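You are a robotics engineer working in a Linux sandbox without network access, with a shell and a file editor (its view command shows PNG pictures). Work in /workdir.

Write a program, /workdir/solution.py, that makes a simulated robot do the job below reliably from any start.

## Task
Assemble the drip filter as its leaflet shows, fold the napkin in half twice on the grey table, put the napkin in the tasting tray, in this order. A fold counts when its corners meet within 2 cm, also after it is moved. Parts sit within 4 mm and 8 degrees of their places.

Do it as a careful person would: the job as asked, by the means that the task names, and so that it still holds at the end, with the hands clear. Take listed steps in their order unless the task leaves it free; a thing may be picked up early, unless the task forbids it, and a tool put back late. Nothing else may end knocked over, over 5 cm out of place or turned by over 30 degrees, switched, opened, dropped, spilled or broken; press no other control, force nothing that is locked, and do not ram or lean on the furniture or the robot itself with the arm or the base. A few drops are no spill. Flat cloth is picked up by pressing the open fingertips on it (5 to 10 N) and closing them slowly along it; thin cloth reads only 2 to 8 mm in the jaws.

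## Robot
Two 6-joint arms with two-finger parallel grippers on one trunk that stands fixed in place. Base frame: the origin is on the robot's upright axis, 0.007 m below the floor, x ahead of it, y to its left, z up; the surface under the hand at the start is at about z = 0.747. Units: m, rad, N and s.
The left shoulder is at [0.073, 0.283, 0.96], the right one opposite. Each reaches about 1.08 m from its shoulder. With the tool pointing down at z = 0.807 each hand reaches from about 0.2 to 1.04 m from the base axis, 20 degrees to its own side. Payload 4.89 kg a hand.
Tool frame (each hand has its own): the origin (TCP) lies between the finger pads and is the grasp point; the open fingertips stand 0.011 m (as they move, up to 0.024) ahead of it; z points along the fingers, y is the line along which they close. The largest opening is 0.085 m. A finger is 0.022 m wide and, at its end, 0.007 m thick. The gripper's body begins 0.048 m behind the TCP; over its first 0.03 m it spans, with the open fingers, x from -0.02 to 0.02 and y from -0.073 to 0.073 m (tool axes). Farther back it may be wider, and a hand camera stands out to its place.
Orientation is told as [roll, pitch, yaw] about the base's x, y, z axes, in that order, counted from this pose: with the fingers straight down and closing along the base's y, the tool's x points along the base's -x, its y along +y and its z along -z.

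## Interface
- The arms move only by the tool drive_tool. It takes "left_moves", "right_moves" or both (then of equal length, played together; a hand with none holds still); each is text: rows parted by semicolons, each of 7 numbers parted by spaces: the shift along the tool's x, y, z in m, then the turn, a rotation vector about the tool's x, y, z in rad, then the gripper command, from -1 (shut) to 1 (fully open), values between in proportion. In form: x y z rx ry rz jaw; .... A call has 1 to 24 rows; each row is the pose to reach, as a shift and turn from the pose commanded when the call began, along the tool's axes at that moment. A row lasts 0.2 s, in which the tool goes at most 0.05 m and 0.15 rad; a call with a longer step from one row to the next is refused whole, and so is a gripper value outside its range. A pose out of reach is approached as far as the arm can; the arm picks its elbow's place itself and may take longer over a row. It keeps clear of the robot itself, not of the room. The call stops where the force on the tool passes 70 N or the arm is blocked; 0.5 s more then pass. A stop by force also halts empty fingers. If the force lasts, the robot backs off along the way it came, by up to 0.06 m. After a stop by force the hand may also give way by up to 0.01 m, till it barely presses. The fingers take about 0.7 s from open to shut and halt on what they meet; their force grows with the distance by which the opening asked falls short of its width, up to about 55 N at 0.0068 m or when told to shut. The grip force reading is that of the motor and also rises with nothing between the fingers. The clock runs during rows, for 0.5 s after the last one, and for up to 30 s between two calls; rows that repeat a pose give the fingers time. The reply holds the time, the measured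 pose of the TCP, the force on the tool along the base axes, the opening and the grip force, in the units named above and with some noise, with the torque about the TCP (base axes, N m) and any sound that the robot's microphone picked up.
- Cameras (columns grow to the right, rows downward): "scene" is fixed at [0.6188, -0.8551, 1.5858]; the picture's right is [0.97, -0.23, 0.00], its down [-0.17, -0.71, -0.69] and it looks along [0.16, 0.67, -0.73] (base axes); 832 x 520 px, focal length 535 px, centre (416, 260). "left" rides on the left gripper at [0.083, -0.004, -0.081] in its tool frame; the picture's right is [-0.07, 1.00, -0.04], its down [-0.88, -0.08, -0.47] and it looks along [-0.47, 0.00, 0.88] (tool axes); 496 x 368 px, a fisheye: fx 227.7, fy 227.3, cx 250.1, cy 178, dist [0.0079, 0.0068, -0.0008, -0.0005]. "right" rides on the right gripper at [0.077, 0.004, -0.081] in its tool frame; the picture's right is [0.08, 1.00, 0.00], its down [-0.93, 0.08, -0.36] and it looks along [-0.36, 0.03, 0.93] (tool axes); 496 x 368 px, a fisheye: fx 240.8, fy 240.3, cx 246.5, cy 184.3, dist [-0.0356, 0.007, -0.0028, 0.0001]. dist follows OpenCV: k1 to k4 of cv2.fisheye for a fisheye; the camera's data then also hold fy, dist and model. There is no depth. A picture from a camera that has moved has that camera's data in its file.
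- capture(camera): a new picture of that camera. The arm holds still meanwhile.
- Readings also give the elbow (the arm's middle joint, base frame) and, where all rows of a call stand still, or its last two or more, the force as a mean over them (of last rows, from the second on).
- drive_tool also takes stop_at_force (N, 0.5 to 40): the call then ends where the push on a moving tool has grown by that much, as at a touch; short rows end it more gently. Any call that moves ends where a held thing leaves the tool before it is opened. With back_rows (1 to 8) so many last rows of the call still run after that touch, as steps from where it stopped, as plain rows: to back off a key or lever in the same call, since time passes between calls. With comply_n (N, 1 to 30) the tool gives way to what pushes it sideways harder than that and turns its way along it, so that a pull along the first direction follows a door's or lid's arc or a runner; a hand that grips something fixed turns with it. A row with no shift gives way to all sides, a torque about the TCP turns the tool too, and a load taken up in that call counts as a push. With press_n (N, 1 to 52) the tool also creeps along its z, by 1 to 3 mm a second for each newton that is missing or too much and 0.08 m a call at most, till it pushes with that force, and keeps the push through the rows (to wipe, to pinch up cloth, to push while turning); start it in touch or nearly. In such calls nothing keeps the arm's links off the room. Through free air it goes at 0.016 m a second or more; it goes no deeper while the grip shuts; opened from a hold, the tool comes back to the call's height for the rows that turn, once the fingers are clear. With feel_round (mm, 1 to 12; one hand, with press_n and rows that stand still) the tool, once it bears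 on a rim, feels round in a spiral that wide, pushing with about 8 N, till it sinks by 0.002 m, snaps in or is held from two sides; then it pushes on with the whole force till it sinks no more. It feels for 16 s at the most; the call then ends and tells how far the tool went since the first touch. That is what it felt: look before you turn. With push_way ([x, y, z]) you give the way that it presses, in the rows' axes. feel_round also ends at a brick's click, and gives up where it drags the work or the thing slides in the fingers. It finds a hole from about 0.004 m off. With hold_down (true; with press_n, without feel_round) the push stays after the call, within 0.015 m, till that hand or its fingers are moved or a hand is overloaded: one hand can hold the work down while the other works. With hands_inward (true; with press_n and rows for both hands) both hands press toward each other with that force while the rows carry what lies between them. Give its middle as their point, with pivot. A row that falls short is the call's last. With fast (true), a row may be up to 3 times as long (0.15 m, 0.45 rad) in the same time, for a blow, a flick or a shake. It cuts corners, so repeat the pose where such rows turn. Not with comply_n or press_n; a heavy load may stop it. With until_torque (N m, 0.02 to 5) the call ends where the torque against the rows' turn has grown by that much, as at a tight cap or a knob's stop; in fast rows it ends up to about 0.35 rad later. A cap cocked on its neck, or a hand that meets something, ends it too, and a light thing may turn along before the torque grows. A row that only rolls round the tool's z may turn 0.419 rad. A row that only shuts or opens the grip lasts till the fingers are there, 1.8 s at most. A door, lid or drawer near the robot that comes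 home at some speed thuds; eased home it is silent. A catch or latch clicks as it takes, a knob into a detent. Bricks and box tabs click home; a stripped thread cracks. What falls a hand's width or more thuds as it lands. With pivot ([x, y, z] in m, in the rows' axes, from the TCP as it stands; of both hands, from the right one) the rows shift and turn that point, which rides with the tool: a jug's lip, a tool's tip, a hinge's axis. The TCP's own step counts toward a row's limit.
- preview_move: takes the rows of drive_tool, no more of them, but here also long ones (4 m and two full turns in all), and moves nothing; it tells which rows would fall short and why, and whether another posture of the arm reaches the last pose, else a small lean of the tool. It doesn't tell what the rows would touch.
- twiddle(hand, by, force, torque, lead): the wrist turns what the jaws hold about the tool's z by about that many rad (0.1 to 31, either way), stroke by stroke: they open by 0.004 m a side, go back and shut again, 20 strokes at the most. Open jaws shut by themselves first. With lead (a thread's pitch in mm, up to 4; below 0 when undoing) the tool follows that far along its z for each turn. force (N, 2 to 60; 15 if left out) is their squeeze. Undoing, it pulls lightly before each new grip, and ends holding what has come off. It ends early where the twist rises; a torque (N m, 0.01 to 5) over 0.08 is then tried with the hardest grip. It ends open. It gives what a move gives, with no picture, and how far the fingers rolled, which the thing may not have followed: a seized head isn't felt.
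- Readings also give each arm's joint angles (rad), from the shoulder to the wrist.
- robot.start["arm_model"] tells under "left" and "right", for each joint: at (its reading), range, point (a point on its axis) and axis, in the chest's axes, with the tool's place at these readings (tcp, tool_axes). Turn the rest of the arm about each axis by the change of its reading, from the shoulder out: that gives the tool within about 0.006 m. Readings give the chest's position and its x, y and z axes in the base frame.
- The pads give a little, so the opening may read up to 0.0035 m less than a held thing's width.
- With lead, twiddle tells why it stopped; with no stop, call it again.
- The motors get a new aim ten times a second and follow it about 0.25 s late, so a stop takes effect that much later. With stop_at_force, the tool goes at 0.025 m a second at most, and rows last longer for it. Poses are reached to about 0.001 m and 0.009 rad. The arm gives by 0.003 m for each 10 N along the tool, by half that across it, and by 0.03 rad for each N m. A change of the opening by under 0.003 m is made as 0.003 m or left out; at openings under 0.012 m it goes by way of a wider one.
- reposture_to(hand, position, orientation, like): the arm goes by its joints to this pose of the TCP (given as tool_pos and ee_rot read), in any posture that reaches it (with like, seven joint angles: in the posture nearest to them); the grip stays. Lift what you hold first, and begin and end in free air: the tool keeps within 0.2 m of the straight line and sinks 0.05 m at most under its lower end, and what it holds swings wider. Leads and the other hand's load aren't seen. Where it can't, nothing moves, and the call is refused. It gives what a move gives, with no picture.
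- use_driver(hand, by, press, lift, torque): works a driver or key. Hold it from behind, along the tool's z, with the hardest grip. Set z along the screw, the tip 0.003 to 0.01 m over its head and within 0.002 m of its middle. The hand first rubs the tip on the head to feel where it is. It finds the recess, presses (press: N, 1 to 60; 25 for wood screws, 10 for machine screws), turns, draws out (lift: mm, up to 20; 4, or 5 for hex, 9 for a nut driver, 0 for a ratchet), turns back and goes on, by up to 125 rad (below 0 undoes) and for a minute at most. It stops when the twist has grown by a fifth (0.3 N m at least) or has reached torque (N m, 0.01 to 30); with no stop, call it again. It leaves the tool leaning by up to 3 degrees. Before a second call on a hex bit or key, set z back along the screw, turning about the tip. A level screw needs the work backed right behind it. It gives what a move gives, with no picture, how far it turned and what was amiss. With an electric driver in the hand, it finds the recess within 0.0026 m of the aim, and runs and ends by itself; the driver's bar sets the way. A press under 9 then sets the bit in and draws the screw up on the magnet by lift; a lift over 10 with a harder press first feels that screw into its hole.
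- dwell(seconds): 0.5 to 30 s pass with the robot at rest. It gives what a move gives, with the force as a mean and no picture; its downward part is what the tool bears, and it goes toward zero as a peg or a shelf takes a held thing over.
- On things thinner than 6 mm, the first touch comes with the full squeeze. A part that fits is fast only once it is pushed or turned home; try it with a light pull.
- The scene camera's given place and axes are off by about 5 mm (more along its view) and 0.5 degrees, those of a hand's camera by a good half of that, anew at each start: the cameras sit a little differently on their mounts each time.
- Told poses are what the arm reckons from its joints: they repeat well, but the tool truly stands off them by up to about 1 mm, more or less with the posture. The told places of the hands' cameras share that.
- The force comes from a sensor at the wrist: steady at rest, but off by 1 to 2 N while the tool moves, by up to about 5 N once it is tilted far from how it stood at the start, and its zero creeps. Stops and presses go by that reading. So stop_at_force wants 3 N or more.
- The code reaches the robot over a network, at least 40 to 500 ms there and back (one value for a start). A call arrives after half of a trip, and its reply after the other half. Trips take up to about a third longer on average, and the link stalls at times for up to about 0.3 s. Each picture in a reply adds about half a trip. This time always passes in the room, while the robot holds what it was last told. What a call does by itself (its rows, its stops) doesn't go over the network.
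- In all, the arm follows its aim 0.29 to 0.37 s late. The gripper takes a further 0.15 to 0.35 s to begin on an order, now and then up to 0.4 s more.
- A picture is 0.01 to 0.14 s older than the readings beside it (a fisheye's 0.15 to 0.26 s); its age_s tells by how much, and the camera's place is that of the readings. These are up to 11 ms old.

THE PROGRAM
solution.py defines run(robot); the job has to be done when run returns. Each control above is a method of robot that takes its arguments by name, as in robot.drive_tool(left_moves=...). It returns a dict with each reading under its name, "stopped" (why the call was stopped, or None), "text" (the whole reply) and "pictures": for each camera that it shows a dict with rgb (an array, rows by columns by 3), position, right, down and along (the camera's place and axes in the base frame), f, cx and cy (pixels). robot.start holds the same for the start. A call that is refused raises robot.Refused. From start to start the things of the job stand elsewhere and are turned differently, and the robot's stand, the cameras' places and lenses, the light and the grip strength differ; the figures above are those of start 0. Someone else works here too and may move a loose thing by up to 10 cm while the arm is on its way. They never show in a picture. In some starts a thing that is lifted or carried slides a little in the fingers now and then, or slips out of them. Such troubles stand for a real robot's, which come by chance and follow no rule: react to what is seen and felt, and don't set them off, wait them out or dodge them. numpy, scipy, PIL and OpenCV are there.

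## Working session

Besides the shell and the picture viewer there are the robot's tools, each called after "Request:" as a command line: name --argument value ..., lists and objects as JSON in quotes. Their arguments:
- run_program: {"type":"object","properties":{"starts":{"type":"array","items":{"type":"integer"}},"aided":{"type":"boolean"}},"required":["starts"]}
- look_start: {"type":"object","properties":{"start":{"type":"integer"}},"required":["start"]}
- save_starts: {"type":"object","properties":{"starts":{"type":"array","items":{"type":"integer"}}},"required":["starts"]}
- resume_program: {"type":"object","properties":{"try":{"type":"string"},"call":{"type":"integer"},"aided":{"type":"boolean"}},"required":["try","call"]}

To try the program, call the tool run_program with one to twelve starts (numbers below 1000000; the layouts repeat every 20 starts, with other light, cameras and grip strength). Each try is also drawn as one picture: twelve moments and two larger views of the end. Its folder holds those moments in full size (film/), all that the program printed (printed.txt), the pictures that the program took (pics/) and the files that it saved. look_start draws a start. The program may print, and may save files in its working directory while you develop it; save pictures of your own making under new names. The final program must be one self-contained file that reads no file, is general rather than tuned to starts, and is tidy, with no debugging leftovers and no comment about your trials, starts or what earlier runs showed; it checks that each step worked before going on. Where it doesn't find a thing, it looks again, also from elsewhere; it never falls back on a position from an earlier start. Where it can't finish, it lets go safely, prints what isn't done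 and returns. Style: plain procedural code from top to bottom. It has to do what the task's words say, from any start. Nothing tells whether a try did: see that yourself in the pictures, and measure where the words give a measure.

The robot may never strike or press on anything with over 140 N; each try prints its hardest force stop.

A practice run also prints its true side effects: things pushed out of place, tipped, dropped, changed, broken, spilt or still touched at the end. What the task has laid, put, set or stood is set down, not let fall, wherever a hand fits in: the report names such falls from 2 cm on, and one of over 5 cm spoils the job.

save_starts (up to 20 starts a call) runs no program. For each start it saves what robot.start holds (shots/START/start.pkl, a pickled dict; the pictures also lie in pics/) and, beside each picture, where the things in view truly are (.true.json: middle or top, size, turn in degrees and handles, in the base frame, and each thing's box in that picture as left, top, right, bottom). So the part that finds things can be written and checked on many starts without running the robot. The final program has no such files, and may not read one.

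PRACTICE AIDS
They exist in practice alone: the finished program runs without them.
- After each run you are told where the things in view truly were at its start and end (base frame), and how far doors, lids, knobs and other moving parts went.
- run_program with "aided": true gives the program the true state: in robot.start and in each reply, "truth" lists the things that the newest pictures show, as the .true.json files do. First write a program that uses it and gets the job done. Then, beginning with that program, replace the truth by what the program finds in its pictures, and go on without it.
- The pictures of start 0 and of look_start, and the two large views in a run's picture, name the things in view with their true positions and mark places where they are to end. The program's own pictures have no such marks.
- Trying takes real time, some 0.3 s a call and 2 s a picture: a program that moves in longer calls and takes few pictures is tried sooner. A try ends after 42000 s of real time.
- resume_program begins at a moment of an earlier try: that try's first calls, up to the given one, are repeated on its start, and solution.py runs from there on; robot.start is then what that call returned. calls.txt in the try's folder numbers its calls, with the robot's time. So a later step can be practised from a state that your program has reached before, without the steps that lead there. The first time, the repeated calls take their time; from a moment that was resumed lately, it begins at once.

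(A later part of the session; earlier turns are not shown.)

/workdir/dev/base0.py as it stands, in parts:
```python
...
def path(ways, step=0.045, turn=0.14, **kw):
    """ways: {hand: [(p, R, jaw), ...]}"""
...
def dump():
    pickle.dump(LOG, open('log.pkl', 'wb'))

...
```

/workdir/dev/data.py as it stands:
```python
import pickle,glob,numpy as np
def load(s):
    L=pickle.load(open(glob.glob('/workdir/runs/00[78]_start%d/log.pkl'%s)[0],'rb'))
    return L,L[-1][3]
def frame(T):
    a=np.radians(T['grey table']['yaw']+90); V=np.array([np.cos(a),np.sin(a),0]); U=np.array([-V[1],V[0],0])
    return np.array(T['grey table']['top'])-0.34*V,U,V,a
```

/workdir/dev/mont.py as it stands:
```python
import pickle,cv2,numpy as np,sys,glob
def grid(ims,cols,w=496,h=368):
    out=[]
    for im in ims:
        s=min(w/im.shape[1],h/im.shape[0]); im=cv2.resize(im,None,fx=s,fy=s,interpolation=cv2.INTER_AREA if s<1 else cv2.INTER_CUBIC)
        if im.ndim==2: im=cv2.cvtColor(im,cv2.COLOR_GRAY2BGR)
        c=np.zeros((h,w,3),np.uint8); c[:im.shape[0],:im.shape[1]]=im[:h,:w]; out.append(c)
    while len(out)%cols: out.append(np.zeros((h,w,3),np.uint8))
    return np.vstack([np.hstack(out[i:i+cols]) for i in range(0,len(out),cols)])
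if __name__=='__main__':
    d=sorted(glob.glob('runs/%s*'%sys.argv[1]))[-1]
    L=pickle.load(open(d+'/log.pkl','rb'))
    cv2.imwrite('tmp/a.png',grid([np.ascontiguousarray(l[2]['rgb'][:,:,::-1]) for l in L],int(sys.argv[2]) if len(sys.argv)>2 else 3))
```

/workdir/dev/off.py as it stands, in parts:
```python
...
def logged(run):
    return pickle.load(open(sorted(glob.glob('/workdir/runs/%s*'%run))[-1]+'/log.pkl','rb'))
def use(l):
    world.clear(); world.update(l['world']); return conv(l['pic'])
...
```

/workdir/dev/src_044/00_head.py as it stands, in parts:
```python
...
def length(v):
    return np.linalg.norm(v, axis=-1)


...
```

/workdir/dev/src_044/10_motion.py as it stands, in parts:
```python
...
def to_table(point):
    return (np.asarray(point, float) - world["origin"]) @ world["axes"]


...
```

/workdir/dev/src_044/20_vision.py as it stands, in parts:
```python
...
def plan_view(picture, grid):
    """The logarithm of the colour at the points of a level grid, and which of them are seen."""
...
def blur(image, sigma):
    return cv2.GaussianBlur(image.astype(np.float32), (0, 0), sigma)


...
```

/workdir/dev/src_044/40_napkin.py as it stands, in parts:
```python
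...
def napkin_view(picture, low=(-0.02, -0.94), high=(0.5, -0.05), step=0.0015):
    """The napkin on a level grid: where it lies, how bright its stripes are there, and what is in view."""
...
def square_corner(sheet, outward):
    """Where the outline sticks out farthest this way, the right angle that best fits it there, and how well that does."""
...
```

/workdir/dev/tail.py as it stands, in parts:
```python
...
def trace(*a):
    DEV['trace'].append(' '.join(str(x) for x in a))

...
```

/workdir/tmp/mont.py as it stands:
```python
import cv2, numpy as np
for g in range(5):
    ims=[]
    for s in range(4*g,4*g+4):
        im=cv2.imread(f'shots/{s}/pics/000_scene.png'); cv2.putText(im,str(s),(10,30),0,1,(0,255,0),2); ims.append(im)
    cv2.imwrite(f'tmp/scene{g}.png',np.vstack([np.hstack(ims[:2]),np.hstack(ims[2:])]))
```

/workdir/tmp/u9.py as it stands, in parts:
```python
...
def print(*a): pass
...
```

```bash
cd /workdir && sed -n '/^269 /,/^313 /p' runs/044_start106/trace.txt | sed 's/ F\[[^]]*\]//g; s/  */ /g; s/0\.\([0-9][0-9][0-9]\)[0-9] /.\1 /g; s/0\././g; s/, /,/g' | grep "pic\|^30\|^31" | cut -c1-200; cat dev/show.py; grep -h "sides" runs/04[234]_*/trace.txt | wc -l; for d in runs/04[234]_*; do sed -n '/MARK put_in_tray0/,$p' $d/trace.txt | grep -m1 sides | sed "s|^|${d##*start}|"; done
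```

```text
271 pic 46 right look<look<view_from
273 pic 47 right look<look<view_from
276 pic 48 right look<look<pinch_corner
291 pic 49 left look<look<pinch_corner
300 720s lift_corners<lay_out<wrapped L [ .083 -.502 .3121] g.002 R [ .131 -.587 .3074] g.002 C[[215,-507,138],[81,-525,189],[130,-589,134],[193,-564,115]] 
301 721s lift_corners<lay_out<wrapped L [ .072 -.456 .3188] g.000 R [ .125 -.588 .3212] g.002 C[[169,-494,145],[152,-650,163],[157,-628,155],[176,-562,126]] stopped in row 4 (left hand): the held thin
302 725s carry_edge<lift_corners<lay_out L [ .05 -.349 .3564] g.000 R [ .049 -.470 .3573] g.002 C[[-33,-418,172],[102,-486,201],[97,-462,194],[49,-423,156]] 
303 729s work_fingers<lay_out<wrapped L [ .050 -.349 .356 ] g.034 C[[-37,-419,173],[102,-485,201],[96,-460,193],[48,-420,156]] 
304 732s glide<fly<park L [ .010 -.155 .3162] g.059 C[[-37,-419,173],[102,-485,201],[96,-461,193],[48,-420,156]] 
305 736s glide<fly<park L [-.031 .044 .3155] g.085 C[[-38,-419,173],[102,-485,201],[96,-460,193],[49,-419,156]] 
306 737s drag_across<lay_out<wrapped R [ .049 -.470 .3609] g.002 C[[-37,-419,176],[102,-485,205],[96,-460,197],[48,-420,159]] 
307 742s carry_edge<drag_across<lay_out R [ .089 -.272 .4403] g.002 C[[174,-199,264],[52,-304,277],[82,-294,266],[141,-270,237]] 
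308 748s carry_edge<drag_across<lay_out R [ .277 -.611 .0584] g.002 C[[321,-445,1],[168,-570,3],[206,-524,5],[254,-494,1]] 
309 749s drop_cloth<lay_out<wrapped R [ .277 -.611 .04 ] g.002 C[[323,-449,1],[168,-601,1],[205,-527,5],[256,-491,1]] 
310 751s drop_cloth<lay_out<wrapped R [ .277 -.611 .04 ] g.030 C[[339,-452,1],[171,-602,1],[204,-528,6],[258,-489,1]] 
311 753s drop_cloth<lay_out<wrapped R [ .277 -.611 .1289] g.030 C[[354,-513,1],[184,-633,1],[215,-586,1],[276,-525,1]] 
312 756s glide<fly<view_from R [ .158 -.450 .3602] g.085 C[[197,-540,142],[99,-471,229],[131,-495,176],[172,-472,108]] 
313 pic 50 right look<look<view_from
# python3 dev/show.py RUNDIRGLOB cols i j k ...  -> tmp/a.png
import sys,glob,pickle,cv2,numpy as np
sys.path.insert(0,'/workdir/dev'); from mont import grid
d=sorted(glob.glob('/workdir/runs/%s*'%sys.argv[1]))[-1]
fs=sorted(glob.glob(d+'/pics/*.png')); fs=[f for f in fs if '/000_' not in f]
L=pickle.load(open(d+'/log.pkl','rb'))
ids=[int(i) for i in sys.argv[3:]] or range(len(L))
ims=[]
for i in ids:
    im=np.ascontiguousarray(L[i]['pic']['rgb'][:,:,::-1]); cv2.putText(im,'%d %s'%(i,L[i]['where'][-30:]),(5,15),0,.45,(0,255,255)); ims.append(im)
cv2.imwrite('/workdir/tmp/a.png',grid(ims,int(sys.argv[2])))
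145
67  # sides [0.1523 0.1613 0.163  0.1603] of 0.161 0.161 area 1.00
73  # sides [0.1412 0.1602 0.1666 0.1531] of 0.162 0.162 area 0.93
76  # sides [0.1615 0.159  0.1653 0.1636] of 0.160 0.160 area 1.05
77  # sides [0.1639 0.1649 0.1668 0.1655] of 0.163 0.163 area 1.04
78  # sides [0.1599 0.1607 0.1672 0.1654] of 0.163 0.163 area 1.02
80  # sides [0.165  0.1611 0.1653 0.162 ] of 0.163 0.163 area 1.02
81  # sides [0.1486 0.1636 0.158  0.147 ] of 0.161 0.161 area 0.93
82  # sides [0.1628 0.161  0.1645 0.1615] of 0.165 0.165 area 0.99
83  # sides [0.1492 0.1618 0.1589 0.1613] of 0.165 0.165 area 0.93
84  # sides [0.1643 0.1586 0.1679 0.1608] of 0.159 0.159 area 1.07
85  # sides [0.1602 0.1618 0.1655 0.1634] of 0.161 0.161 area 1.04
86  # sides [0.1664 0.1584 0.1692 0.1606] of 0.163 0.163 area 1.02
87  # sides [0.1584 0.1654 0.1668 0.164 ] of 0.161 0.161 area 1.05
89  # sides [0.1534 0.164  0.1652 0.1634] of 0.164 0.164 area 0.99
90  # sides [0.1674 0.1599 0.1717 0.1614] of 0.166 0.166 area 1.01
91  # sides [0.1446 0.1626 0.1615 0.1599] of 0.164 0.164 area 0.92
92  # sides [0.157  0.1647 0.162  0.1631] of 0.159 0.159 area 1.05
93  # sides [0.1564 0.161  0.1606 0.1615] of 0.160 0.160 area 1.01
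94  # sides [0.1601 0.1602 0.1649 0.1647] of 0.161 0.161 area 1.04
95  # sides [0.1576 0.1601 0.1617 0.1621] of 0.160 0.160 area 1.02
96  # sides [0.1645 0.1647 0.167  0.162 ] of 0.153 0.153 area 1.17
97  # sides [0.1625 0.1614 0.1647 0.164 ] of 0.163 0.163 area 1.02
98  # sides [0.1509 0.1621 0.1674 0.1534] of 0.159 0.159 area 1.00
100  # sides [0.1666 0.1612 0.1661 0.1631] of 0.159 0.159 area 1.09
101  # sides [0.1627 0.1686 0.165  0.1611] of 0.157 0.157 area 1.11
103  # sides [0.1647 0.1584 0.1693 0.1575] of 0.162 0.162 area 1.03
104  # sides [0.1648 0.1614 0.1684 0.1627] of 0.163 0.163 area 1.03
105  # sides [0.1615 0.1596 0.1703 0.162 ] of 0.161 0.161 area 1.04
106  # sides [0.1454 0.1629 0.1544 0.151 ] of 0.165 0.165 area 0.88
107  # sides [0.1524 0.1632 0.1654 0.152 ] of 0.157 0.157 area 1.03
108  # sides [0.1492 0.1614 0.166  0.1557] of 0.164 0.164 area 0.95
109  # sides [0.1593 0.1607 0.1602 0.162 ] of 0.156 0.156 area 1.08
110  # sides [0.159  0.1632 0.163  0.1633] of 0.164 0.164 area 1.00
111  # sides [0.1581 0.1602 0.163  0.1647] of 0.166 0.166 area 0.96
```

```bash
cd /workdir && python3 dev/show.py 044_start106 2 46 47 50 51
```

```text
(no output)
```

View /workdir/tmp/a.png

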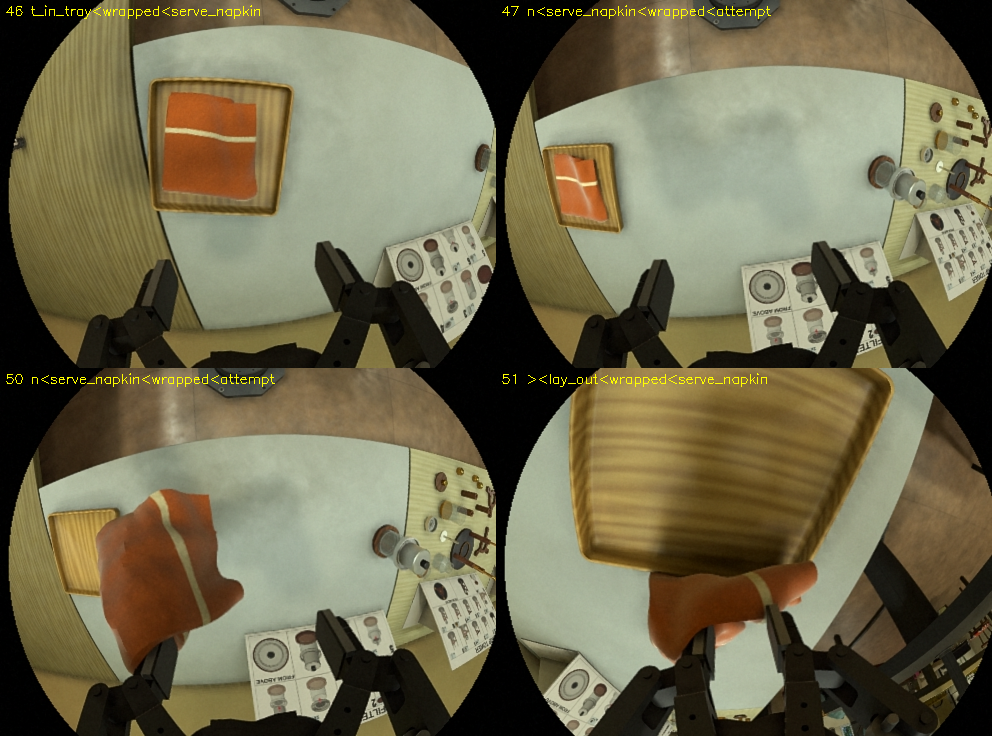

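```bash
cd /workdir && cat > tmp/snag.py <<'E'
import re,glob,numpy as np
n=0
for d in sorted(glob.glob('/workdir/runs/04[0-9]_*')):
    T=open(d+'/trace.txt').read()
    for m in re.finditer(r'MARK (lay_out\d+) \d+ (\[\[.*\]\])',T):
        c=np.array(eval(m[2])); n+=1
        if c[:,2].max()>70 or c[:,2].min()<-60: print(d[-12:],m[1],c[:,2])
print(n)
E
python3 tmp/snag.py; grep -c "near the other arm" runs/04[0-4]_*/trace.txt | grep -v ":0"; grep -h "# closer" runs/04[0-4]_*/trace.txt | python3 -c "
import sys,re,numpy as np
v=np.array([np.hypot(*map(float,re.findall(r'-?[\d.]+',l))) for l in sys.stdin]); print(len(v),np.percentile(v,[50,75,90,95]),(v>30).mean(),(v>55).mean())"
```

```text
/040_start67 lay_out3 [ 11   3 -72   4]
044_start106 lay_out2 [142 231 177 106]
044_start106 lay_out3 [141 217 139  91]
044_start106 lay_out4 [143 221 143 106]
044_start108 lay_out6 [-61   0  26   6]
331
runs/044_start102/trace.txt:2
614 [ 6.36383978 12.507497   21.66148396 26.81768444] 0.043973941368078175 0.017915309446254073
```

```bash
cd /workdir && python3 dev/show.py 044_start108 2 39 40; cat dev/off.py
```

```text
# offline loader: exec's src/*.py into this namespace and converts logged pictures
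import glob,sys,pickle,time
sys.path.insert(0,'/workdir/dev')
for _f in sorted(glob.glob('/workdir/src/*.py')): exec(compile(open(_f).read(),_f,'exec'))
from mont import grid as montage
import data
FULL={'coaster':'coaster','glass':'tasting glass','plate':'filter plate','cup':'filter cup','press':'filter press','lid':'filter lid'}
def conv(p):
    p=dict(p); p.setdefault('tool',p.get('R')); p['log']=np.log(p['rgb'].astype(np.float32)+8); return p
def fresh(z):
    world.clear(); world.update(origin=np.array([0,0,z]),axes=np.eye(3),mounts={h:np.zeros(6) for h in HANDS},things={},shoulders={'left':np.array([.06,.42,.96]),'right':np.array([.06,-.42,.96])})
def logged(run):
    return pickle.load(open(sorted(glob.glob('/workdir/runs/%s*'%run))[-1]+'/log.pkl','rb'))
def use(l):
    world.clear(); world.update(l['world']); return conv(l['pic'])
def draw(p,sh,cs,truth=None,tag=''):
    g=sh['grid']; v,seen=plan_view(p,g)
    im=np.uint8(np.clip(np.exp(v)-8,0,255)*(0.5+0.5*seen[...,None]))[...,::-1].copy()
    im[...,0]=np.maximum(im[...,0],np.uint8(np.clip(sh['stripes']/.25,0,1)*255))
    k=sh['step']/0.0013*max(1,0.5/(g.shape[0]*sh['step'])); im=cv2.resize(im[::-1,::-1],None,fx=k,fy=k)
    px=lambda q:tuple(int(x) for x in ((g[-1,-1,:2]-q[:2])/sh['step']*k+k/2)[::-1])
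    if sh['cloth'].any():
        for q in outline(sh)[::4]: cv2.circle(im,px(q),0,(0,0,0))
    for c in cs:
        for w in c['ways']: cv2.line(im,px(c['tip']),px(c['tip']+.025*w),(0,255,255))
        cv2.putText(im,'%.2f'%c['own'],px(c['tip']),0,.45,(255,255,255))
    if truth and 'napkin' in truth:
        for q in to_table(truth['napkin']['own_corners']): cv2.circle(im,px(q),3,(0,255,0))
    cv2.putText(im,tag,(3,12),0,.5,(0,255,255)); return im
```

View /workdir/tmp/a.png

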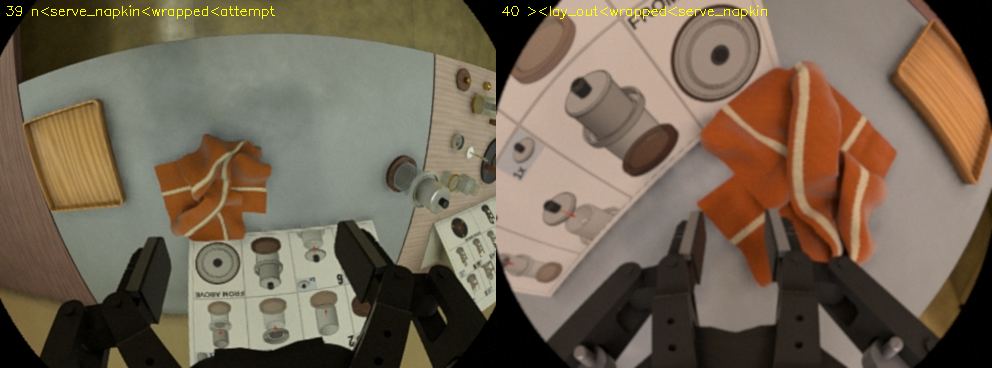

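```bash
cd /workdir && cat dev/hc.py dev/fc.py; cat dev/tail.py; cat > tmp/h1.py <<'E'
import re,glob,sys,pickle,numpy as np,cv2
sys.path.insert(0,'dev'); from mont import grid
rows=[]
for d in sorted(glob.glob('/workdir/runs/04[0-9]_*')):
    T=open(d+'/trace.txt').read().split('\n'); L=None
    for i,l in enumerate(T):
        m=re.match(r'\d+ pic (\d+) left look<look<trailing_edge',l)
        if not m: continue
        p=T[i-1]
        C=np.array(eval(re.search(r' C(\[\[.*?\]\])',p)[1]),float)
        H={h:(np.array(list(map(float,a.split())))*1000,float(g)) for h,a,g in re.findall(r' ([LR]) \[(.*?)\] g(\S+)',p)}
        if H['L'][0][1]-H['R'][0][1]<200: continue
        if L is None: L=pickle.load(open(d+'/log.pkl','rb'))
        for k,h in enumerate('LR'):
            e=C-H[h][0]; e=e[np.linalg.norm(e,axis=1).argmin()]; e[1]*=1-2*k
            rows.append((d[-12:].replace('start',''),int(m[1])+k,h,H[h][1],e,L[int(m[1])+k]))
pickle.dump(rows,open('tmp/h1.pkl','wb'))
E=np.array([r[4] for r in rows]); print(len(rows),np.percentile(E,[2,10,50,90,98],axis=0))
for r in sorted(rows,key=lambda r:r[4][1])[:30]: print(r[:4],r[4].round())
E
python3 tmp/h1.py
```

```text
# held corners of fold 1 through the steps: (x, inward, z) against the ideal place
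import re,glob,sys,numpy as np
E=r'# edge (\S+) straight (\S+) own (\S+) (\S+) \[ *(\S+) +(\S+?) *\] \[ *(\S+) +(\S+?) *\]'
C=lambda l:np.array(eval(re.search(r' C(\[\[.*?\]\])',l)[1]),float)
for a in sys.argv[1:]:
 for d in sorted(glob.glob('/workdir/runs/%s*'%a)):
  T=open(d+'/trace.txt').read().split('\n')
  for i,l in enumerate(T):
    if 'lay_edge_on' in l and 'lay_edge_on' not in T[i+1]:
      back=lambda pat,j=i:next(k for k in range(j,0,-1) if re.search(pat,T[k]))
      t=back('# edge'); s=back('# shut'); h=back('# edge',s)
      H=np.array(re.search(E,T[h]).groups(),float); R=np.array(re.search(E,T[t]).groups(),float)
      if H[0]<.25: continue
      fit=H[4:].reshape(2,2)*1000; w=H[0]*500; ends=R[4:].reshape(2,2)*1000
      c0=C(T[h+1]); ids=[np.linalg.norm(c0[:,:2]-f,axis=1).argmin() for f in fit]
      slid=np.array([[-19,-360+w],[-19,-360-w]]); u=(ends[0]-ends[1]); u/=np.linalg.norm(u); land=ends.mean(0)+np.array([u*w*.98,-u*w*.98])
      steps=[(c0,fit),(C(T[back(' slide<',s)]),slid),(C(T[s-1]),slid),(C(T[i-1]),land),(C(T[i+3]),land)]
      for k in (0,1):
        print(d[-10:-8],d[-2:],'LR'[k],'%.2f'%H[2+k],*['%3d,%3d,%3d |'%(c[ids[k],0]-q[k,0],(c[ids[k],1]-q[k,1])*(-1,1)[k],c[ids[k],2]) for c,q in steps],end='  ' if not k else '\n')
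# python3 dev/fc.py NNN : true corner mismatch at each napkin view after a fold
exec(open('/workdir/dev/off.py').read())
import re
for d in sorted(glob.glob('/workdir/runs/%s*'%sys.argv[1])):
    m=pickle.load(open(d+'/marks.pkl','rb')); keys=list(m); out=[]
    L=logged(d.split('/')[-1])
    for k,k2 in zip(keys,keys[1:]):
        if k[0] in 'fp' and m[k2][0]-m[k][0]>20:
            l=[l for l in L if m[k][0]<l['call']<=m[k2][0]][-1]; use(l)
            c=to_table(l['truth']['napkin']['own_corners'])*1000
            if l['truth']['napkin']['lies_open']>.4:
                prs=min(([(0,1),(2,3)],[(0,3),(1,2)]),key=lambda p:sum(length(c[a]-c[b]) for a,b in p))
                prs=sorted([(a,b) if c[a,2]>=c[b,2] else (b,a) for a,b in prs],key=lambda p:-c[p[0],1])
                out.append('%s '%k[0].upper()+' '.join('%d-%d %s'%(a,b,np.round(c[a]-c[b]).astype(int).tolist()) for a,b in prs))
            else: out.append(k[0].upper()+' '+str(np.round(c-[*c[c[:,2].argmin(),:2],0]).astype(int).tolist()))
    print(d.split('start')[-1],' | '.join(out).replace(', ',','))


# ================================================================ dev tail
import pickle as _pk, time as _time, traceback as _tb, sys as _sys, copy as _copy, builtins as _bi
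DEV = dict(pics=[], truth={}, n=0, trace=[], marks={})
FULL = {'coaster': 'coaster', 'glass': 'tasting glass', 'plate': 'filter plate', 'cup': 'filter cup', 'press': 'filter press', 'lid': 'filter lid'}
np.set_printoptions(precision=4, suppress=True, linewidth=200)

def trace(*a):
    DEV['trace'].append(' '.join(str(x) for x in a))

def print(*a):
    trace('  #', *a)
    if isinstance(a[0], str) and a[0].startswith('Giving'):
        _bi.print(*a)

def _stack(n=3):
    f, out = _sys._getframe(2), []
    while f and f.f_code.co_name != 'run':
        if f.f_code.co_name not in ('send_rows', 'travel', 'move', 'call'):
            out.append(f.f_code.co_name + (':' + f.f_locals['name'] if isinstance(f.f_locals.get('name'), str) and len(out) < 2 else ''))
        f = f.f_back
    return '<'.join(out[:n])

def _state():
    return _copy.deepcopy({k: v for k, v in world.items() if k not in ('robot', 'reply') and not k.startswith('pic')})

class _Proxy:
    def __init__(self, robot):
        self.r, self.start, self.Refused = robot, robot.start, robot.Refused
        self.take(robot.start)
    def take(self, r):
        tr = r.get('truth') or []
        for t in (tr['things'] if isinstance(tr, dict) else tr):
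            DEV['truth'][t['name']] = dict(t, call=DEV['n'])
    def __getattr__(self, m):
        def call(**kw):
            r = getattr(self.r, m)(**kw)
            DEV['n'] += 1
            self.take(r)
            if m == 'capture':
                trace(DEV['n'], 'pic', len(DEV['pics']), kw['camera'], _stack())
            else:
                hs = [h for h in HANDS if h + '_moves' in kw] or HANDS
                snd = [l for l in r['text'].split('\n') if 'sound' in l.lower() or 'heard' in l.lower() or 'felt' in l.lower() or 'first touch' in l.lower()]
                trace(DEV['n'], '%.0fs' % r['time'], _stack(), *['%s %s g%.4f F%s' % (h[0].upper(), to_table(r[h + '_tool_pos']), r[h + '_finger_gap'], r[h + '_wrist_force']) for h in hs], 'C%s' % np.round(corners() * 1000).astype(int).tolist() if 'serve_napkin0' in DEV['marks'] and 'napkin' in DEV['truth'] else '', r['stopped'] or '', *snd)
            return r
        return call

_look = look
def look(hand):
    p = _look(hand)
    DEV['pics'].append(dict(pic={k: v for k, v in p.items() if k != 'log'}, where=_stack(5), truth=dict(DEV['truth']), world=_state(), call=DEV['n']))
    return p

def mark(tag):
    DEV['marks'][tag] = (DEV['n'], _state(), dict(DEV['truth']))
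    trace('MARK', tag, DEV['n'], np.round(corners() * 1000).astype(int).tolist() if 'napkin' in DEV['truth'] and DEV['truth']['napkin']['call'] > 0 else '')

def _marked(fn):
    def wrapped(*a, **k):
        mark(fn.__name__ + str(sum(t.startswith(fn.__name__) for t in DEV['marks'])))
        return fn(*a, **k)
    return wrapped

for _n in ('assemble', 'serve_napkin', 'lay_out', 'fold_over', 'put_in_tray'):
    if _n in globals():
        globals()[_n] = _marked(globals()[_n])

_run = run
def run(robot):
    t0 = _time.process_time()
    try:
        globals().get('experiment', _run)(_Proxy(robot))
    except Exception:
        trace(_tb.format_exc())
        _bi.print(_tb.format_exc().strip().split("\n")[-1])
    mark('end')
    trace('cpu %.0f' % (_time.process_time() - t0))
    open('trace.txt', 'w').write('\n'.join(DEV['trace']) + '\n')
    _pk.dump(DEV['pics'], open('log.pkl', 'wb'))
    _pk.dump(DEV['marks'], open('marks.pkl', 'wb'))

def resume(robot, folder, mark=None, pic=None):
    world.clear()
    if mark:
        DEV['n'], state, DEV['truth'] = _pk.load(open('/workdir/runs/%s/marks.pkl' % folder, 'rb'))[mark]
    else:
        l = _pk.load(open('/workdir/runs/%s/log.pkl' % folder, 'rb'))[pic]
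        DEV['n'], state, DEV['truth'] = l['call'], l['world'], l['truth']
    world.update(state, robot=robot)
    world['reply'] = robot.dwell(seconds=0.5)

def true_foot(name):
    t = DEV['truth'][FULL[name]]
    return to_table(t['centre']) - UP * t['size'][2] / 2, t['tilt']

def corners():
    return to_table(DEV['truth']['napkin']['own_corners'])

def snap(tag, camera='scene', zoom=False, quiet=False):
    p = world['robot'].capture(camera=camera)['pictures'][camera]
    im = np.ascontiguousarray(p['rgb'][:, :, ::-1])
    if camera == 'scene':
        c = (world['origin'] + world['axes'] @ (0.15, -0.62, 0.05) - p['position']) @ np.stack([p['right'], p['down'], p['along']], 1)
        u, v = (c[:2] / c[2] * p['f'] + (p['cx'], p['cy'])).astype(int)
        im = cv2.resize(im[max(v - 120, 0):v + 120, max(u - 160, 0):u + 160], None, fx=1.55, fy=1.55, interpolation=cv2.INTER_CUBIC)
    if zoom:
        im = cv2.resize(im[120:300, 130:370], None, fx=2, fy=2, interpolation=cv2.INTER_CUBIC)
    cv2.putText(im, '%d %s' % (DEV['n'], tag), (5, 15), 0, .5, (0, 255, 255))
    DEV['snaps'] = DEV.get('snaps', 0) + 1
    cv2.imwrite('snap%02d.png' % DEV['snaps'], im)
    if 'napkin' in DEV['truth'] and not quiet:
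        print(tag, DEV['n'], np.round(corners() * 1000).astype(int).tolist(), DEV['truth']['napkin']['lies_open'], 'top %.0f' % (1000 * (DEV['truth']['napkin']['top_z'] - world['origin'][2])))
202 [[ -1.296   6.302 -20.348]
 [ -0.7    10.91   -9.76 ]
 [  0.     18.6    -5.2  ]
 [  0.7    22.6    -1.11 ]
 [  4.148  24.89    3.596]]
('044_101', 132, 'L', 0.0011) [ -0. -16.   0.]
('/042_81', 69, 'R', 0.0015) [ 1. -2. -7.]
('/043_91', 104, 'R', 0.0015) [ 1. -0. -1.]
('/042_83', 52, 'R', 0.002) [ -0.   5. -24.]
('/043_91', 82, 'R', 0.0019) [-1.  6.  1.]
('/042_81', 74, 'R', 0.0015) [0. 6. 3.]
('/042_82', 51, 'L', 0.0016) [-0.  7.  3.]
('/043_96', 46, 'R', 0.002) [-0.  8. -4.]
('044_101', 89, 'R', 0.0016) [1. 9. 6.]
('/043_91', 72, 'R', 0.0015) [-16.   9. -33.]
('/043_93', 64, 'R', 0.0016) [  0.   9. -13.]
('/043_91', 54, 'L', 0.0015) [-1. 10. -6.]
('044_109', 69, 'R', 0.0015) [ 0. 10.  5.]
('/043_89', 52, 'L', 0.0015) [ 1. 10. -7.]
('/043_91', 108, 'L', 0.0015) [ 1. 10. -4.]
('044_109', 59, 'R', 0.0015) [ 0. 10.  7.]
('/043_90', 85, 'L', 0.0021) [-0. 11. -5.]
('044_106', 91, 'L', 0.0016) [ 0. 11. -2.]
('/043_91', 114, 'R', 0.0019) [-14.  11. -24.]
('/043_91', 118, 'L', 0.0015) [-0. 11. -6.]
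('/043_91', 76, 'L', 0.0011) [ 0. 11. -5.]
('044_101', 88, 'L', 0.0024) [  0.  11. -12.]
('044_108', 89, 'L', 0.0015) [-0. 11. -6.]
('044_106', 35, 'L', 0.0016) [-0. 11. -5.]
('044_106', 92, 'R', 0.0023) [-1. 11. -4.]
('/043_91', 86, 'L', 0.0011) [-0. 12. -6.]
('044_101', 127, 'L', 0.0016) [-0. 12. -3.]
('/043_90', 95, 'L', 0.0021) [ 0. 13. -5.]
('/043_91', 98, 'L', 0.0011) [-0. 13. -6.]
('/042_67', 53, 'L', 0.0015) [-0. 13. -4.]
```

```bash
cd /workdir && cat > tmp/h2.py <<'E'
import sys,pickle,numpy as np,cv2
sys.path.insert(0,'dev'); from mont import grid
rows=sorted(pickle.load(open('tmp/h1.pkl','rb')),key=lambda r:r[4][1])
ims=[]
for i in [0,1,2,3,4,6,7,8,10,12,60,100,101,140,170,190]:
    r=rows[i]; im=np.ascontiguousarray(r[5]['pic']['rgb'][130:330,130:370,::-1])
    cv2.putText(im,'%s %s %s'%(r[0],r[2],r[4].round().astype(int)),(2,12),0,.4,(0,255,255)); ims.append(im)
cv2.imwrite('tmp/a.png',grid(ims,4))
E
python3 tmp/h2.py
```

```text
(no output)
```

View /workdir/tmp/a.png

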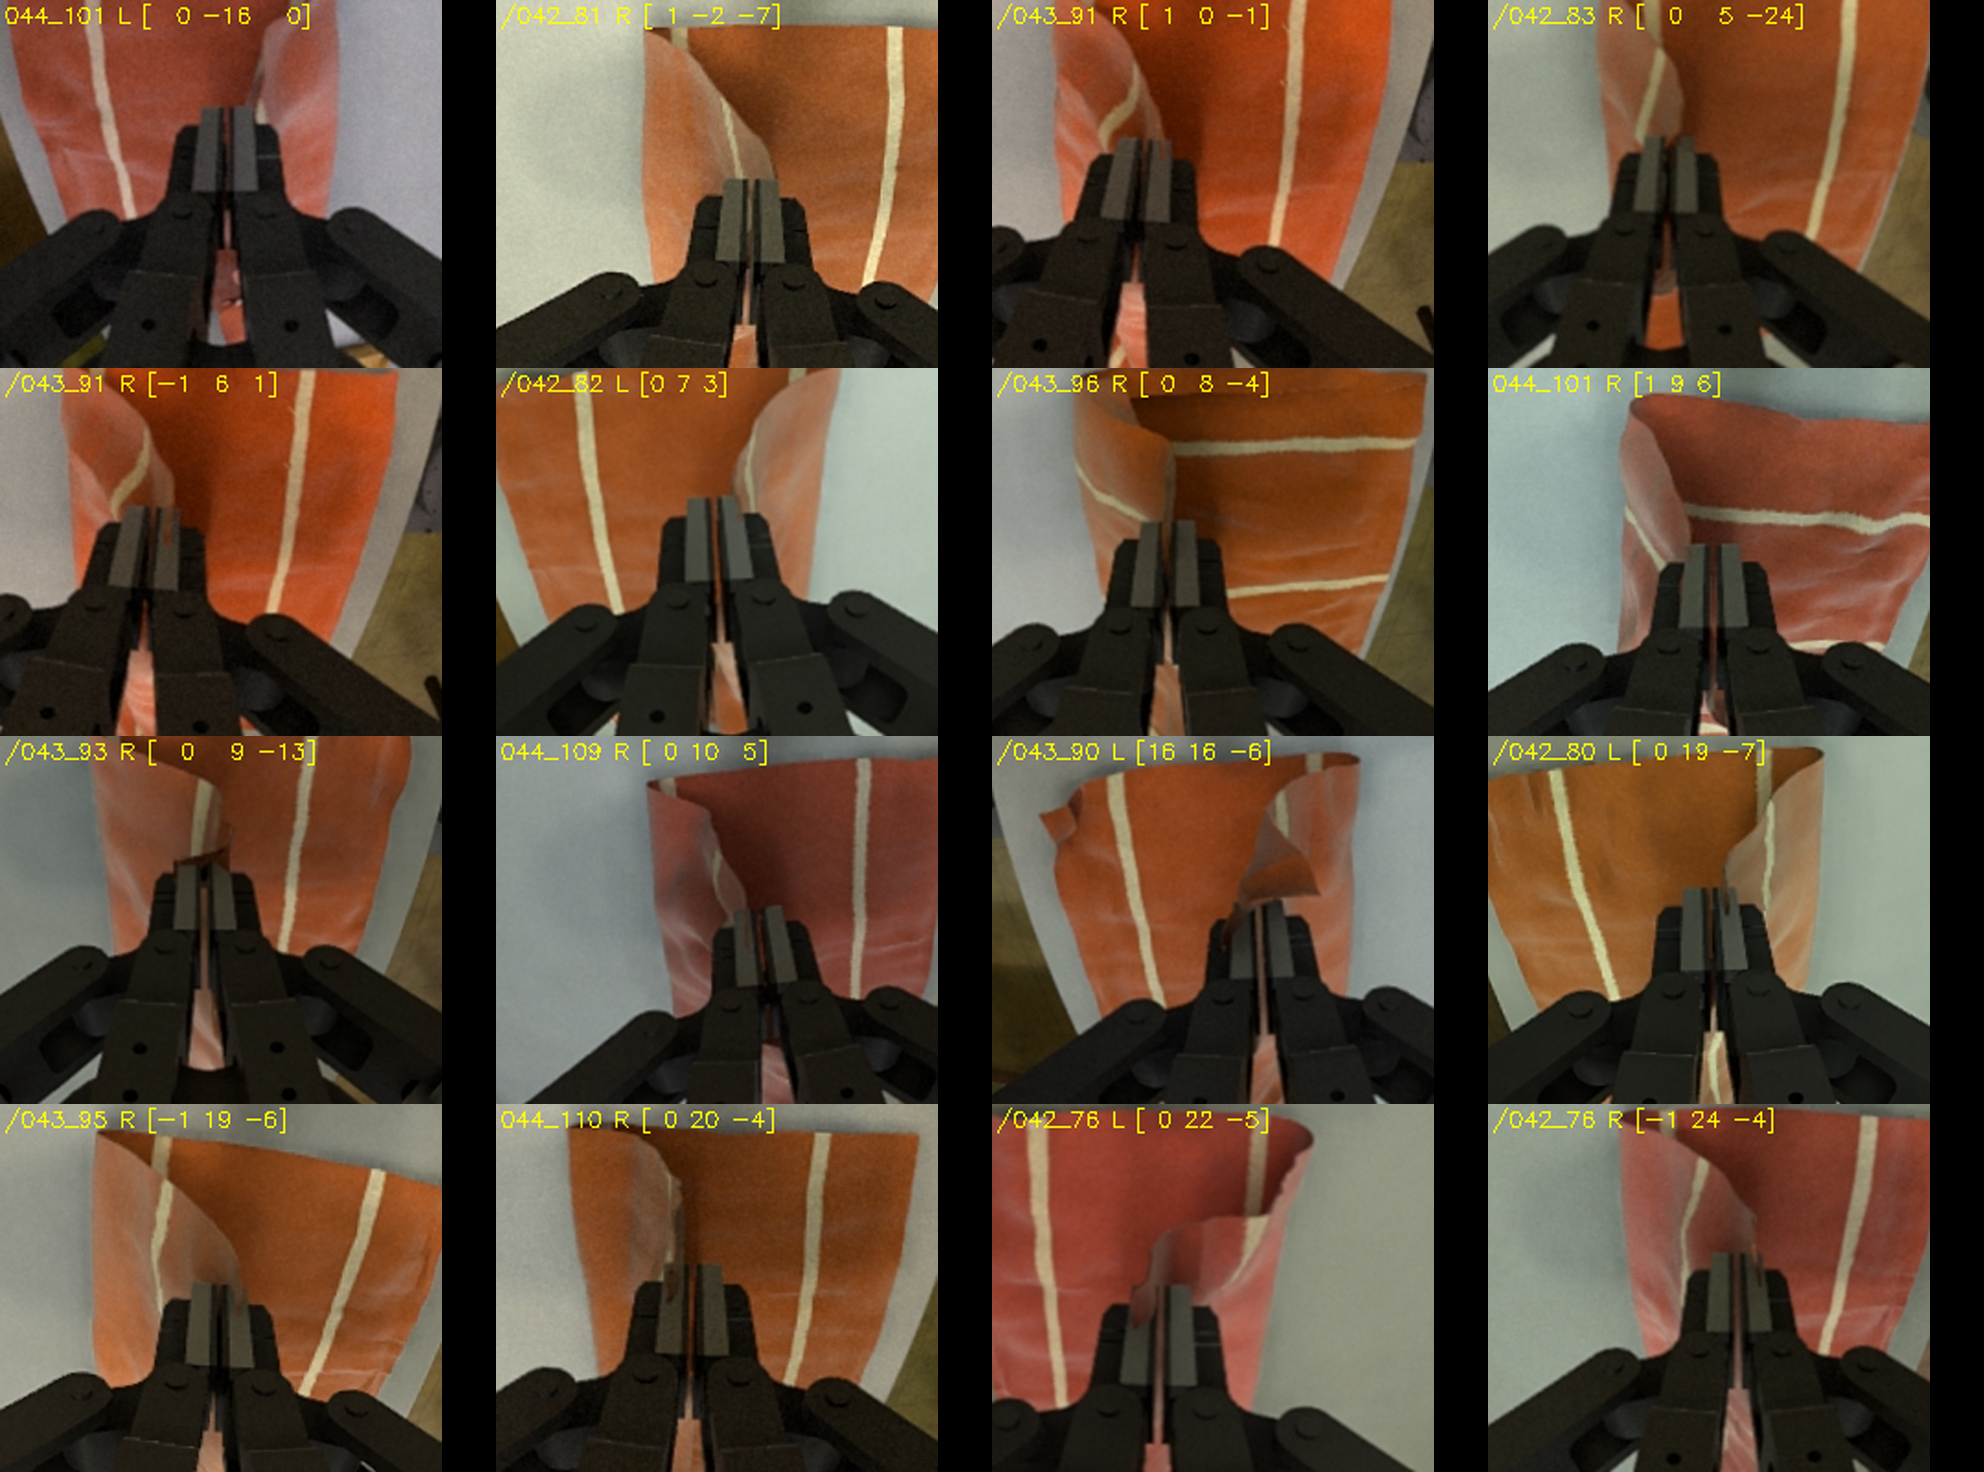

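```bash
cd /workdir && cat tmp/v12.py; python3 tmp/v12.py 044 0
```

```text
exec(open('/workdir/dev/off.py').read())
ims=[]
for d in sorted(glob.glob('/workdir/runs/%s*'%sys.argv[1])):
    r=d.split('/')[-1]
    L=logged(r)
    ls=[l for l in L if 'close_look<put_in' in l['where']]
    if not ls: continue
    l=ls[int(sys.argv[2])]; p=use(l)
    c=to_table(l['truth']['napkin']['own_corners']); px=project(p,c); m=px.mean(0).astype(int)
    im=cv2.resize(p['rgb'][m[1]-40:m[1]+60,m[0]-40:m[0]+60,::-1],None,fx=3.2,fy=3.2,interpolation=cv2.INTER_CUBIC)
    for q,z in zip(px,c[:,2]): 
        u=tuple(((q-m+40.5)*3.2).astype(int)); cv2.circle(im,u,2,(0,255,0)); cv2.putText(im,'%.0f'%(z*1000),u,0,.4,(255,255,255))
    cv2.putText(im,r[-2:]+' %.0f'%(1000*max(length(a-b) for a in c for b in c)),(3,15),0,.5,(0,255,255)); ims.append(im)
cv2.imwrite('/workdir/tmp/a.png',montage(ims,4))
```

View /workdir/tmp/a.png

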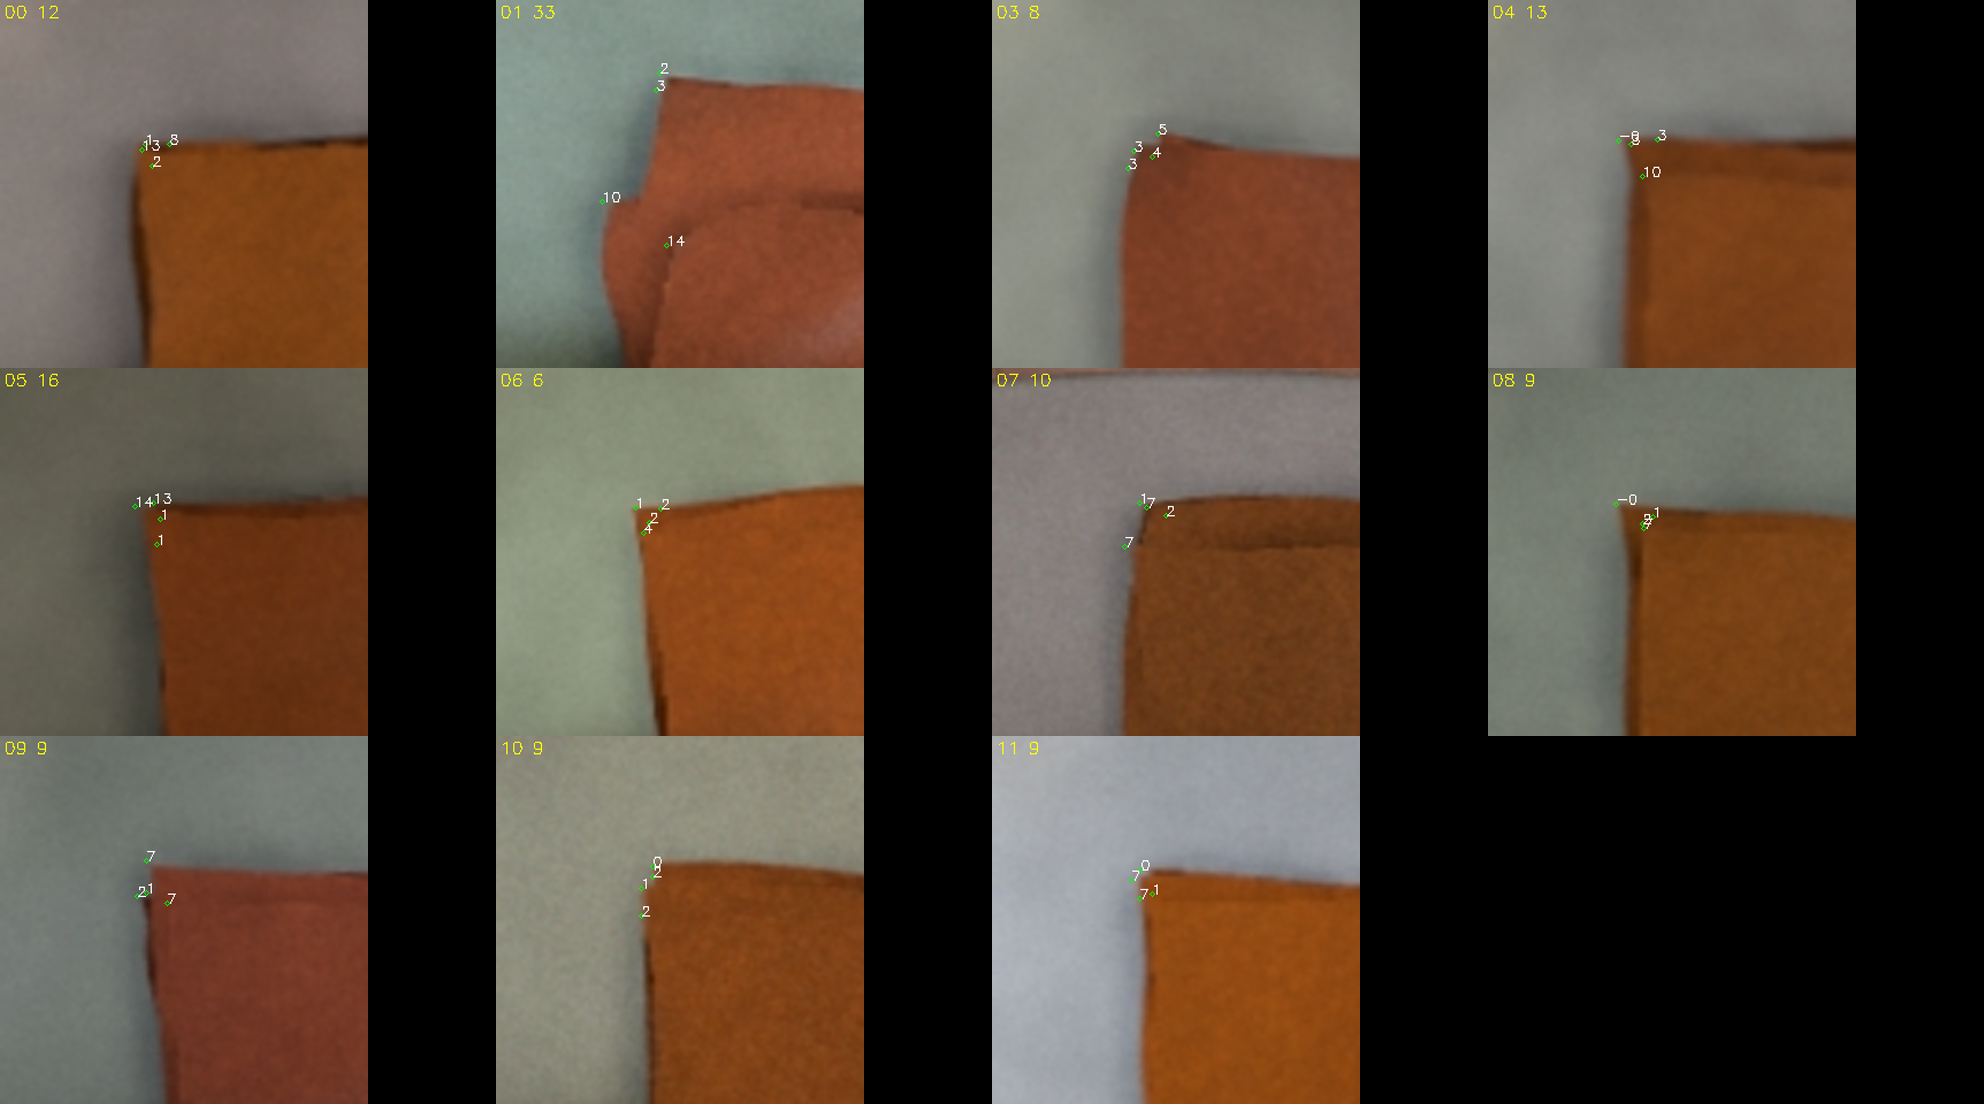

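```bash
cd /workdir && sed -n 1,110p src/20_vision.py | grep -n -A12 "^def plan_view\|^def tint_view\|^def sample\|^def blur\|^def level_grid" | grep -v '^--' | cut -d- -f2- | cut -c1-170 | head -70; cat > tmp/v13.py <<'E'
exec(open('/workdir/dev/off.py').read())
import builtins; pr=builtins.print; print=lambda *a:None
ims=[]
for d in sorted(glob.glob('/workdir/runs/%s*'%sys.argv[1])):
    r=d.split('/')[-1]
    for l in [l for l in logged(r) if 'close_look<put_in' in l['where']]:
        p=use(l); c=to_table(l['truth']['napkin']['own_corners']); m=c[:,:2].mean(0)
        sh=napkin_view(p,m-.1,m+.1,.001); k=square_corner(sh,-.75*np.pi); out=[]
        for across,along in (k['ways'],k['ways'][::-1]):
            xy=k['vertex']+np.arange(0,.046,.0005)[:,None,None]*across+np.arange(0,.046,.0005)[:,None]*along
            v,seen=plan_view(p,np.dstack([xy,np.full(xy.shape[:2],.007)]))
            g=v[...,0]; e=np.gradient(blur(g,1.2)-blur(g,5),axis=0)*2
            e=cv2.blur(e,(10,1)); prof=np.median(maximum_filter1d(abs(e),9,axis=0)[:,44:84],axis=1)
            out.append(' '.join('%2d'%min(99,x*1000) for x in prof[16:84:6])+' T%s'%np.round((c[np.argsort(c[:,2]),:2]-k['vertex'])@across*1000).astype(int).tolist())
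        ims.append(cv2.putText(cv2.resize(np.uint8(np.clip(128+400*(g-np.median(g)),0,255)),None,fx=2,fy=2),r[-2:],(150,175),0,.5,255))
        pr(r[-2:],'%2.0f'%(1000*max(length(a-b) for a in c for b in c)),*out,sep=' | ')
ims+=[ims[0]*0]*(-len(ims)%8)
cv2.imwrite('/workdir/tmp/a.png',np.vstack([np.hstack(ims[i:i+8]) for i in range(0,len(ims),8)]))
E
python3 tmp/v13.py 04[34]
```

```text
45:def sample(image, pixels):
    flat = pixels.reshape(-1, pixels.shape[-2], 2).astype(np.float32)
    values = cv2.remap(image, flat[..., 0], flat[..., 1], cv2.INTER_LINEAR, borderMode=cv2.BORDER_REPLICATE)
    return values.reshape(pixels.shape[:-1] + image.shape[2:])


51:def level_grid(low, high, step, z=0.0):
    """Points of a level rectangle; rows run along x, columns along y."""
    x, y = np.meshgrid(np.arange(low[0], high[0], step), np.arange(low[1], high[1], step), indexing="ij")
    return np.stack([x, y, np.full_like(x, z)], -1)


57:def plan_view(picture, grid):
    """The logarithm of the colour at the points of a level grid, and which of them are seen."""
    rows, columns = grid.shape[:2]
    step = grid[1, 0, 0] - grid[0, 0, 0]
    sparse = level_grid(grid[0, 0] - 2.5 * step, grid[-1, -1] + 8 * step, 4 * step, grid[0, 0, 2])
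    layers = np.dstack([project(picture, sparse), in_view(picture, sparse)]).astype(np.float32)
    layers = cv2.resize(layers, None, fx=4, fy=4)[4:4 + rows, 4:4 + columns]
    return sample(picture["log"], layers[..., :2]), layers[..., 2] > 0.8


67:def blur(image, sigma):
    return cv2.GaussianBlur(image.astype(np.float32), (0, 0), sigma)


def best_line(evidence, grid, angles, low, high):
    """Direction of the normal and distance from the origin of the line that gathers the most evidence."""
    xy, weights = grid[evidence != 0][:, :2], evidence[evidence != 0]
    bins = int((high - low) / 0.001)
    votes = np.array([np.histogram(xy @ heading(a), bins, (low, high), weights=weights)[0] for a in angles])
    votes = cv2.GaussianBlur(votes, (0, 1), 2.5)
    i, j = np.unravel_index(votes.argmax(), votes.shape)
    return angles[i], low + (j + 0.5) * (high - low) / bins, votes[i, j] * (grid[1, 0, 0] - grid[0, 0, 0]) ** 2 / 0.001

87 |  6 | 36 10  9  8  7  7  5  6  6  6  7  7 T[4, -1, 2, 5] |  0  0  0  1  1  1  1  2  2  1  1  2 T[2, 4, 1, 3]
89 |  6 |  8  7 11  9  7  8 10  8  6  6  5  4 T[2, 2, 4, 1] |  0  0  0  0  0  0  0  0  0  0  0  0 T[-2, 4, 2, 2]
90 | 15 |  8  7  4  6  5  6  6  5  5  4  3  4 T[6, 2, 1, 1] |  0  0  0  0  0  0  0  0  0  0  0  0 T[2, 2, 3, 9]
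91 | 10 | 17  8  7  7  8  8  6  6  9  9  7  6 T[2, 3, -2, 2] |  0  0  0  0  0  0  0  0  0  0  0  0 T[-1, 2, 1, 8]
92 | 11 |  8  8  9  9 11 10  9 10  7  9 13 13 T[4, 5, 3, -1] |  0  0  0  0  0  0  0  0  0  0  0  0 T[1, -2, 4, 3]Traceback (most recent call last):
  File "/workdir/tmp/v13.py", line 11, in <module>
    v,seen=plan_view(p,np.dstack([xy,np.full(xy.shape[:2],.007)]))
           ~~~~~~~~~^^^^^^^^^^^^^^^^^^^^^^^^^^^^^^^^^^^^^^^^^^^^^^
  File "/workdir/src/20_vision.py", line 63, in plan_view
    layers = cv2.resize(layers, None, fx=4, fy=4)[4:4 + rows, 4:4 + columns]
             ~~~~~~~~~~^^^^^^^^^^^^^^^^^^^^^^^^^^
cv2.error: OpenCV(4.12.0) /io/opencv/modules/imgproc/src/resize.cpp:4208: error: (-215:Assertion failed) !ssize.empty() in function 'resize'
```

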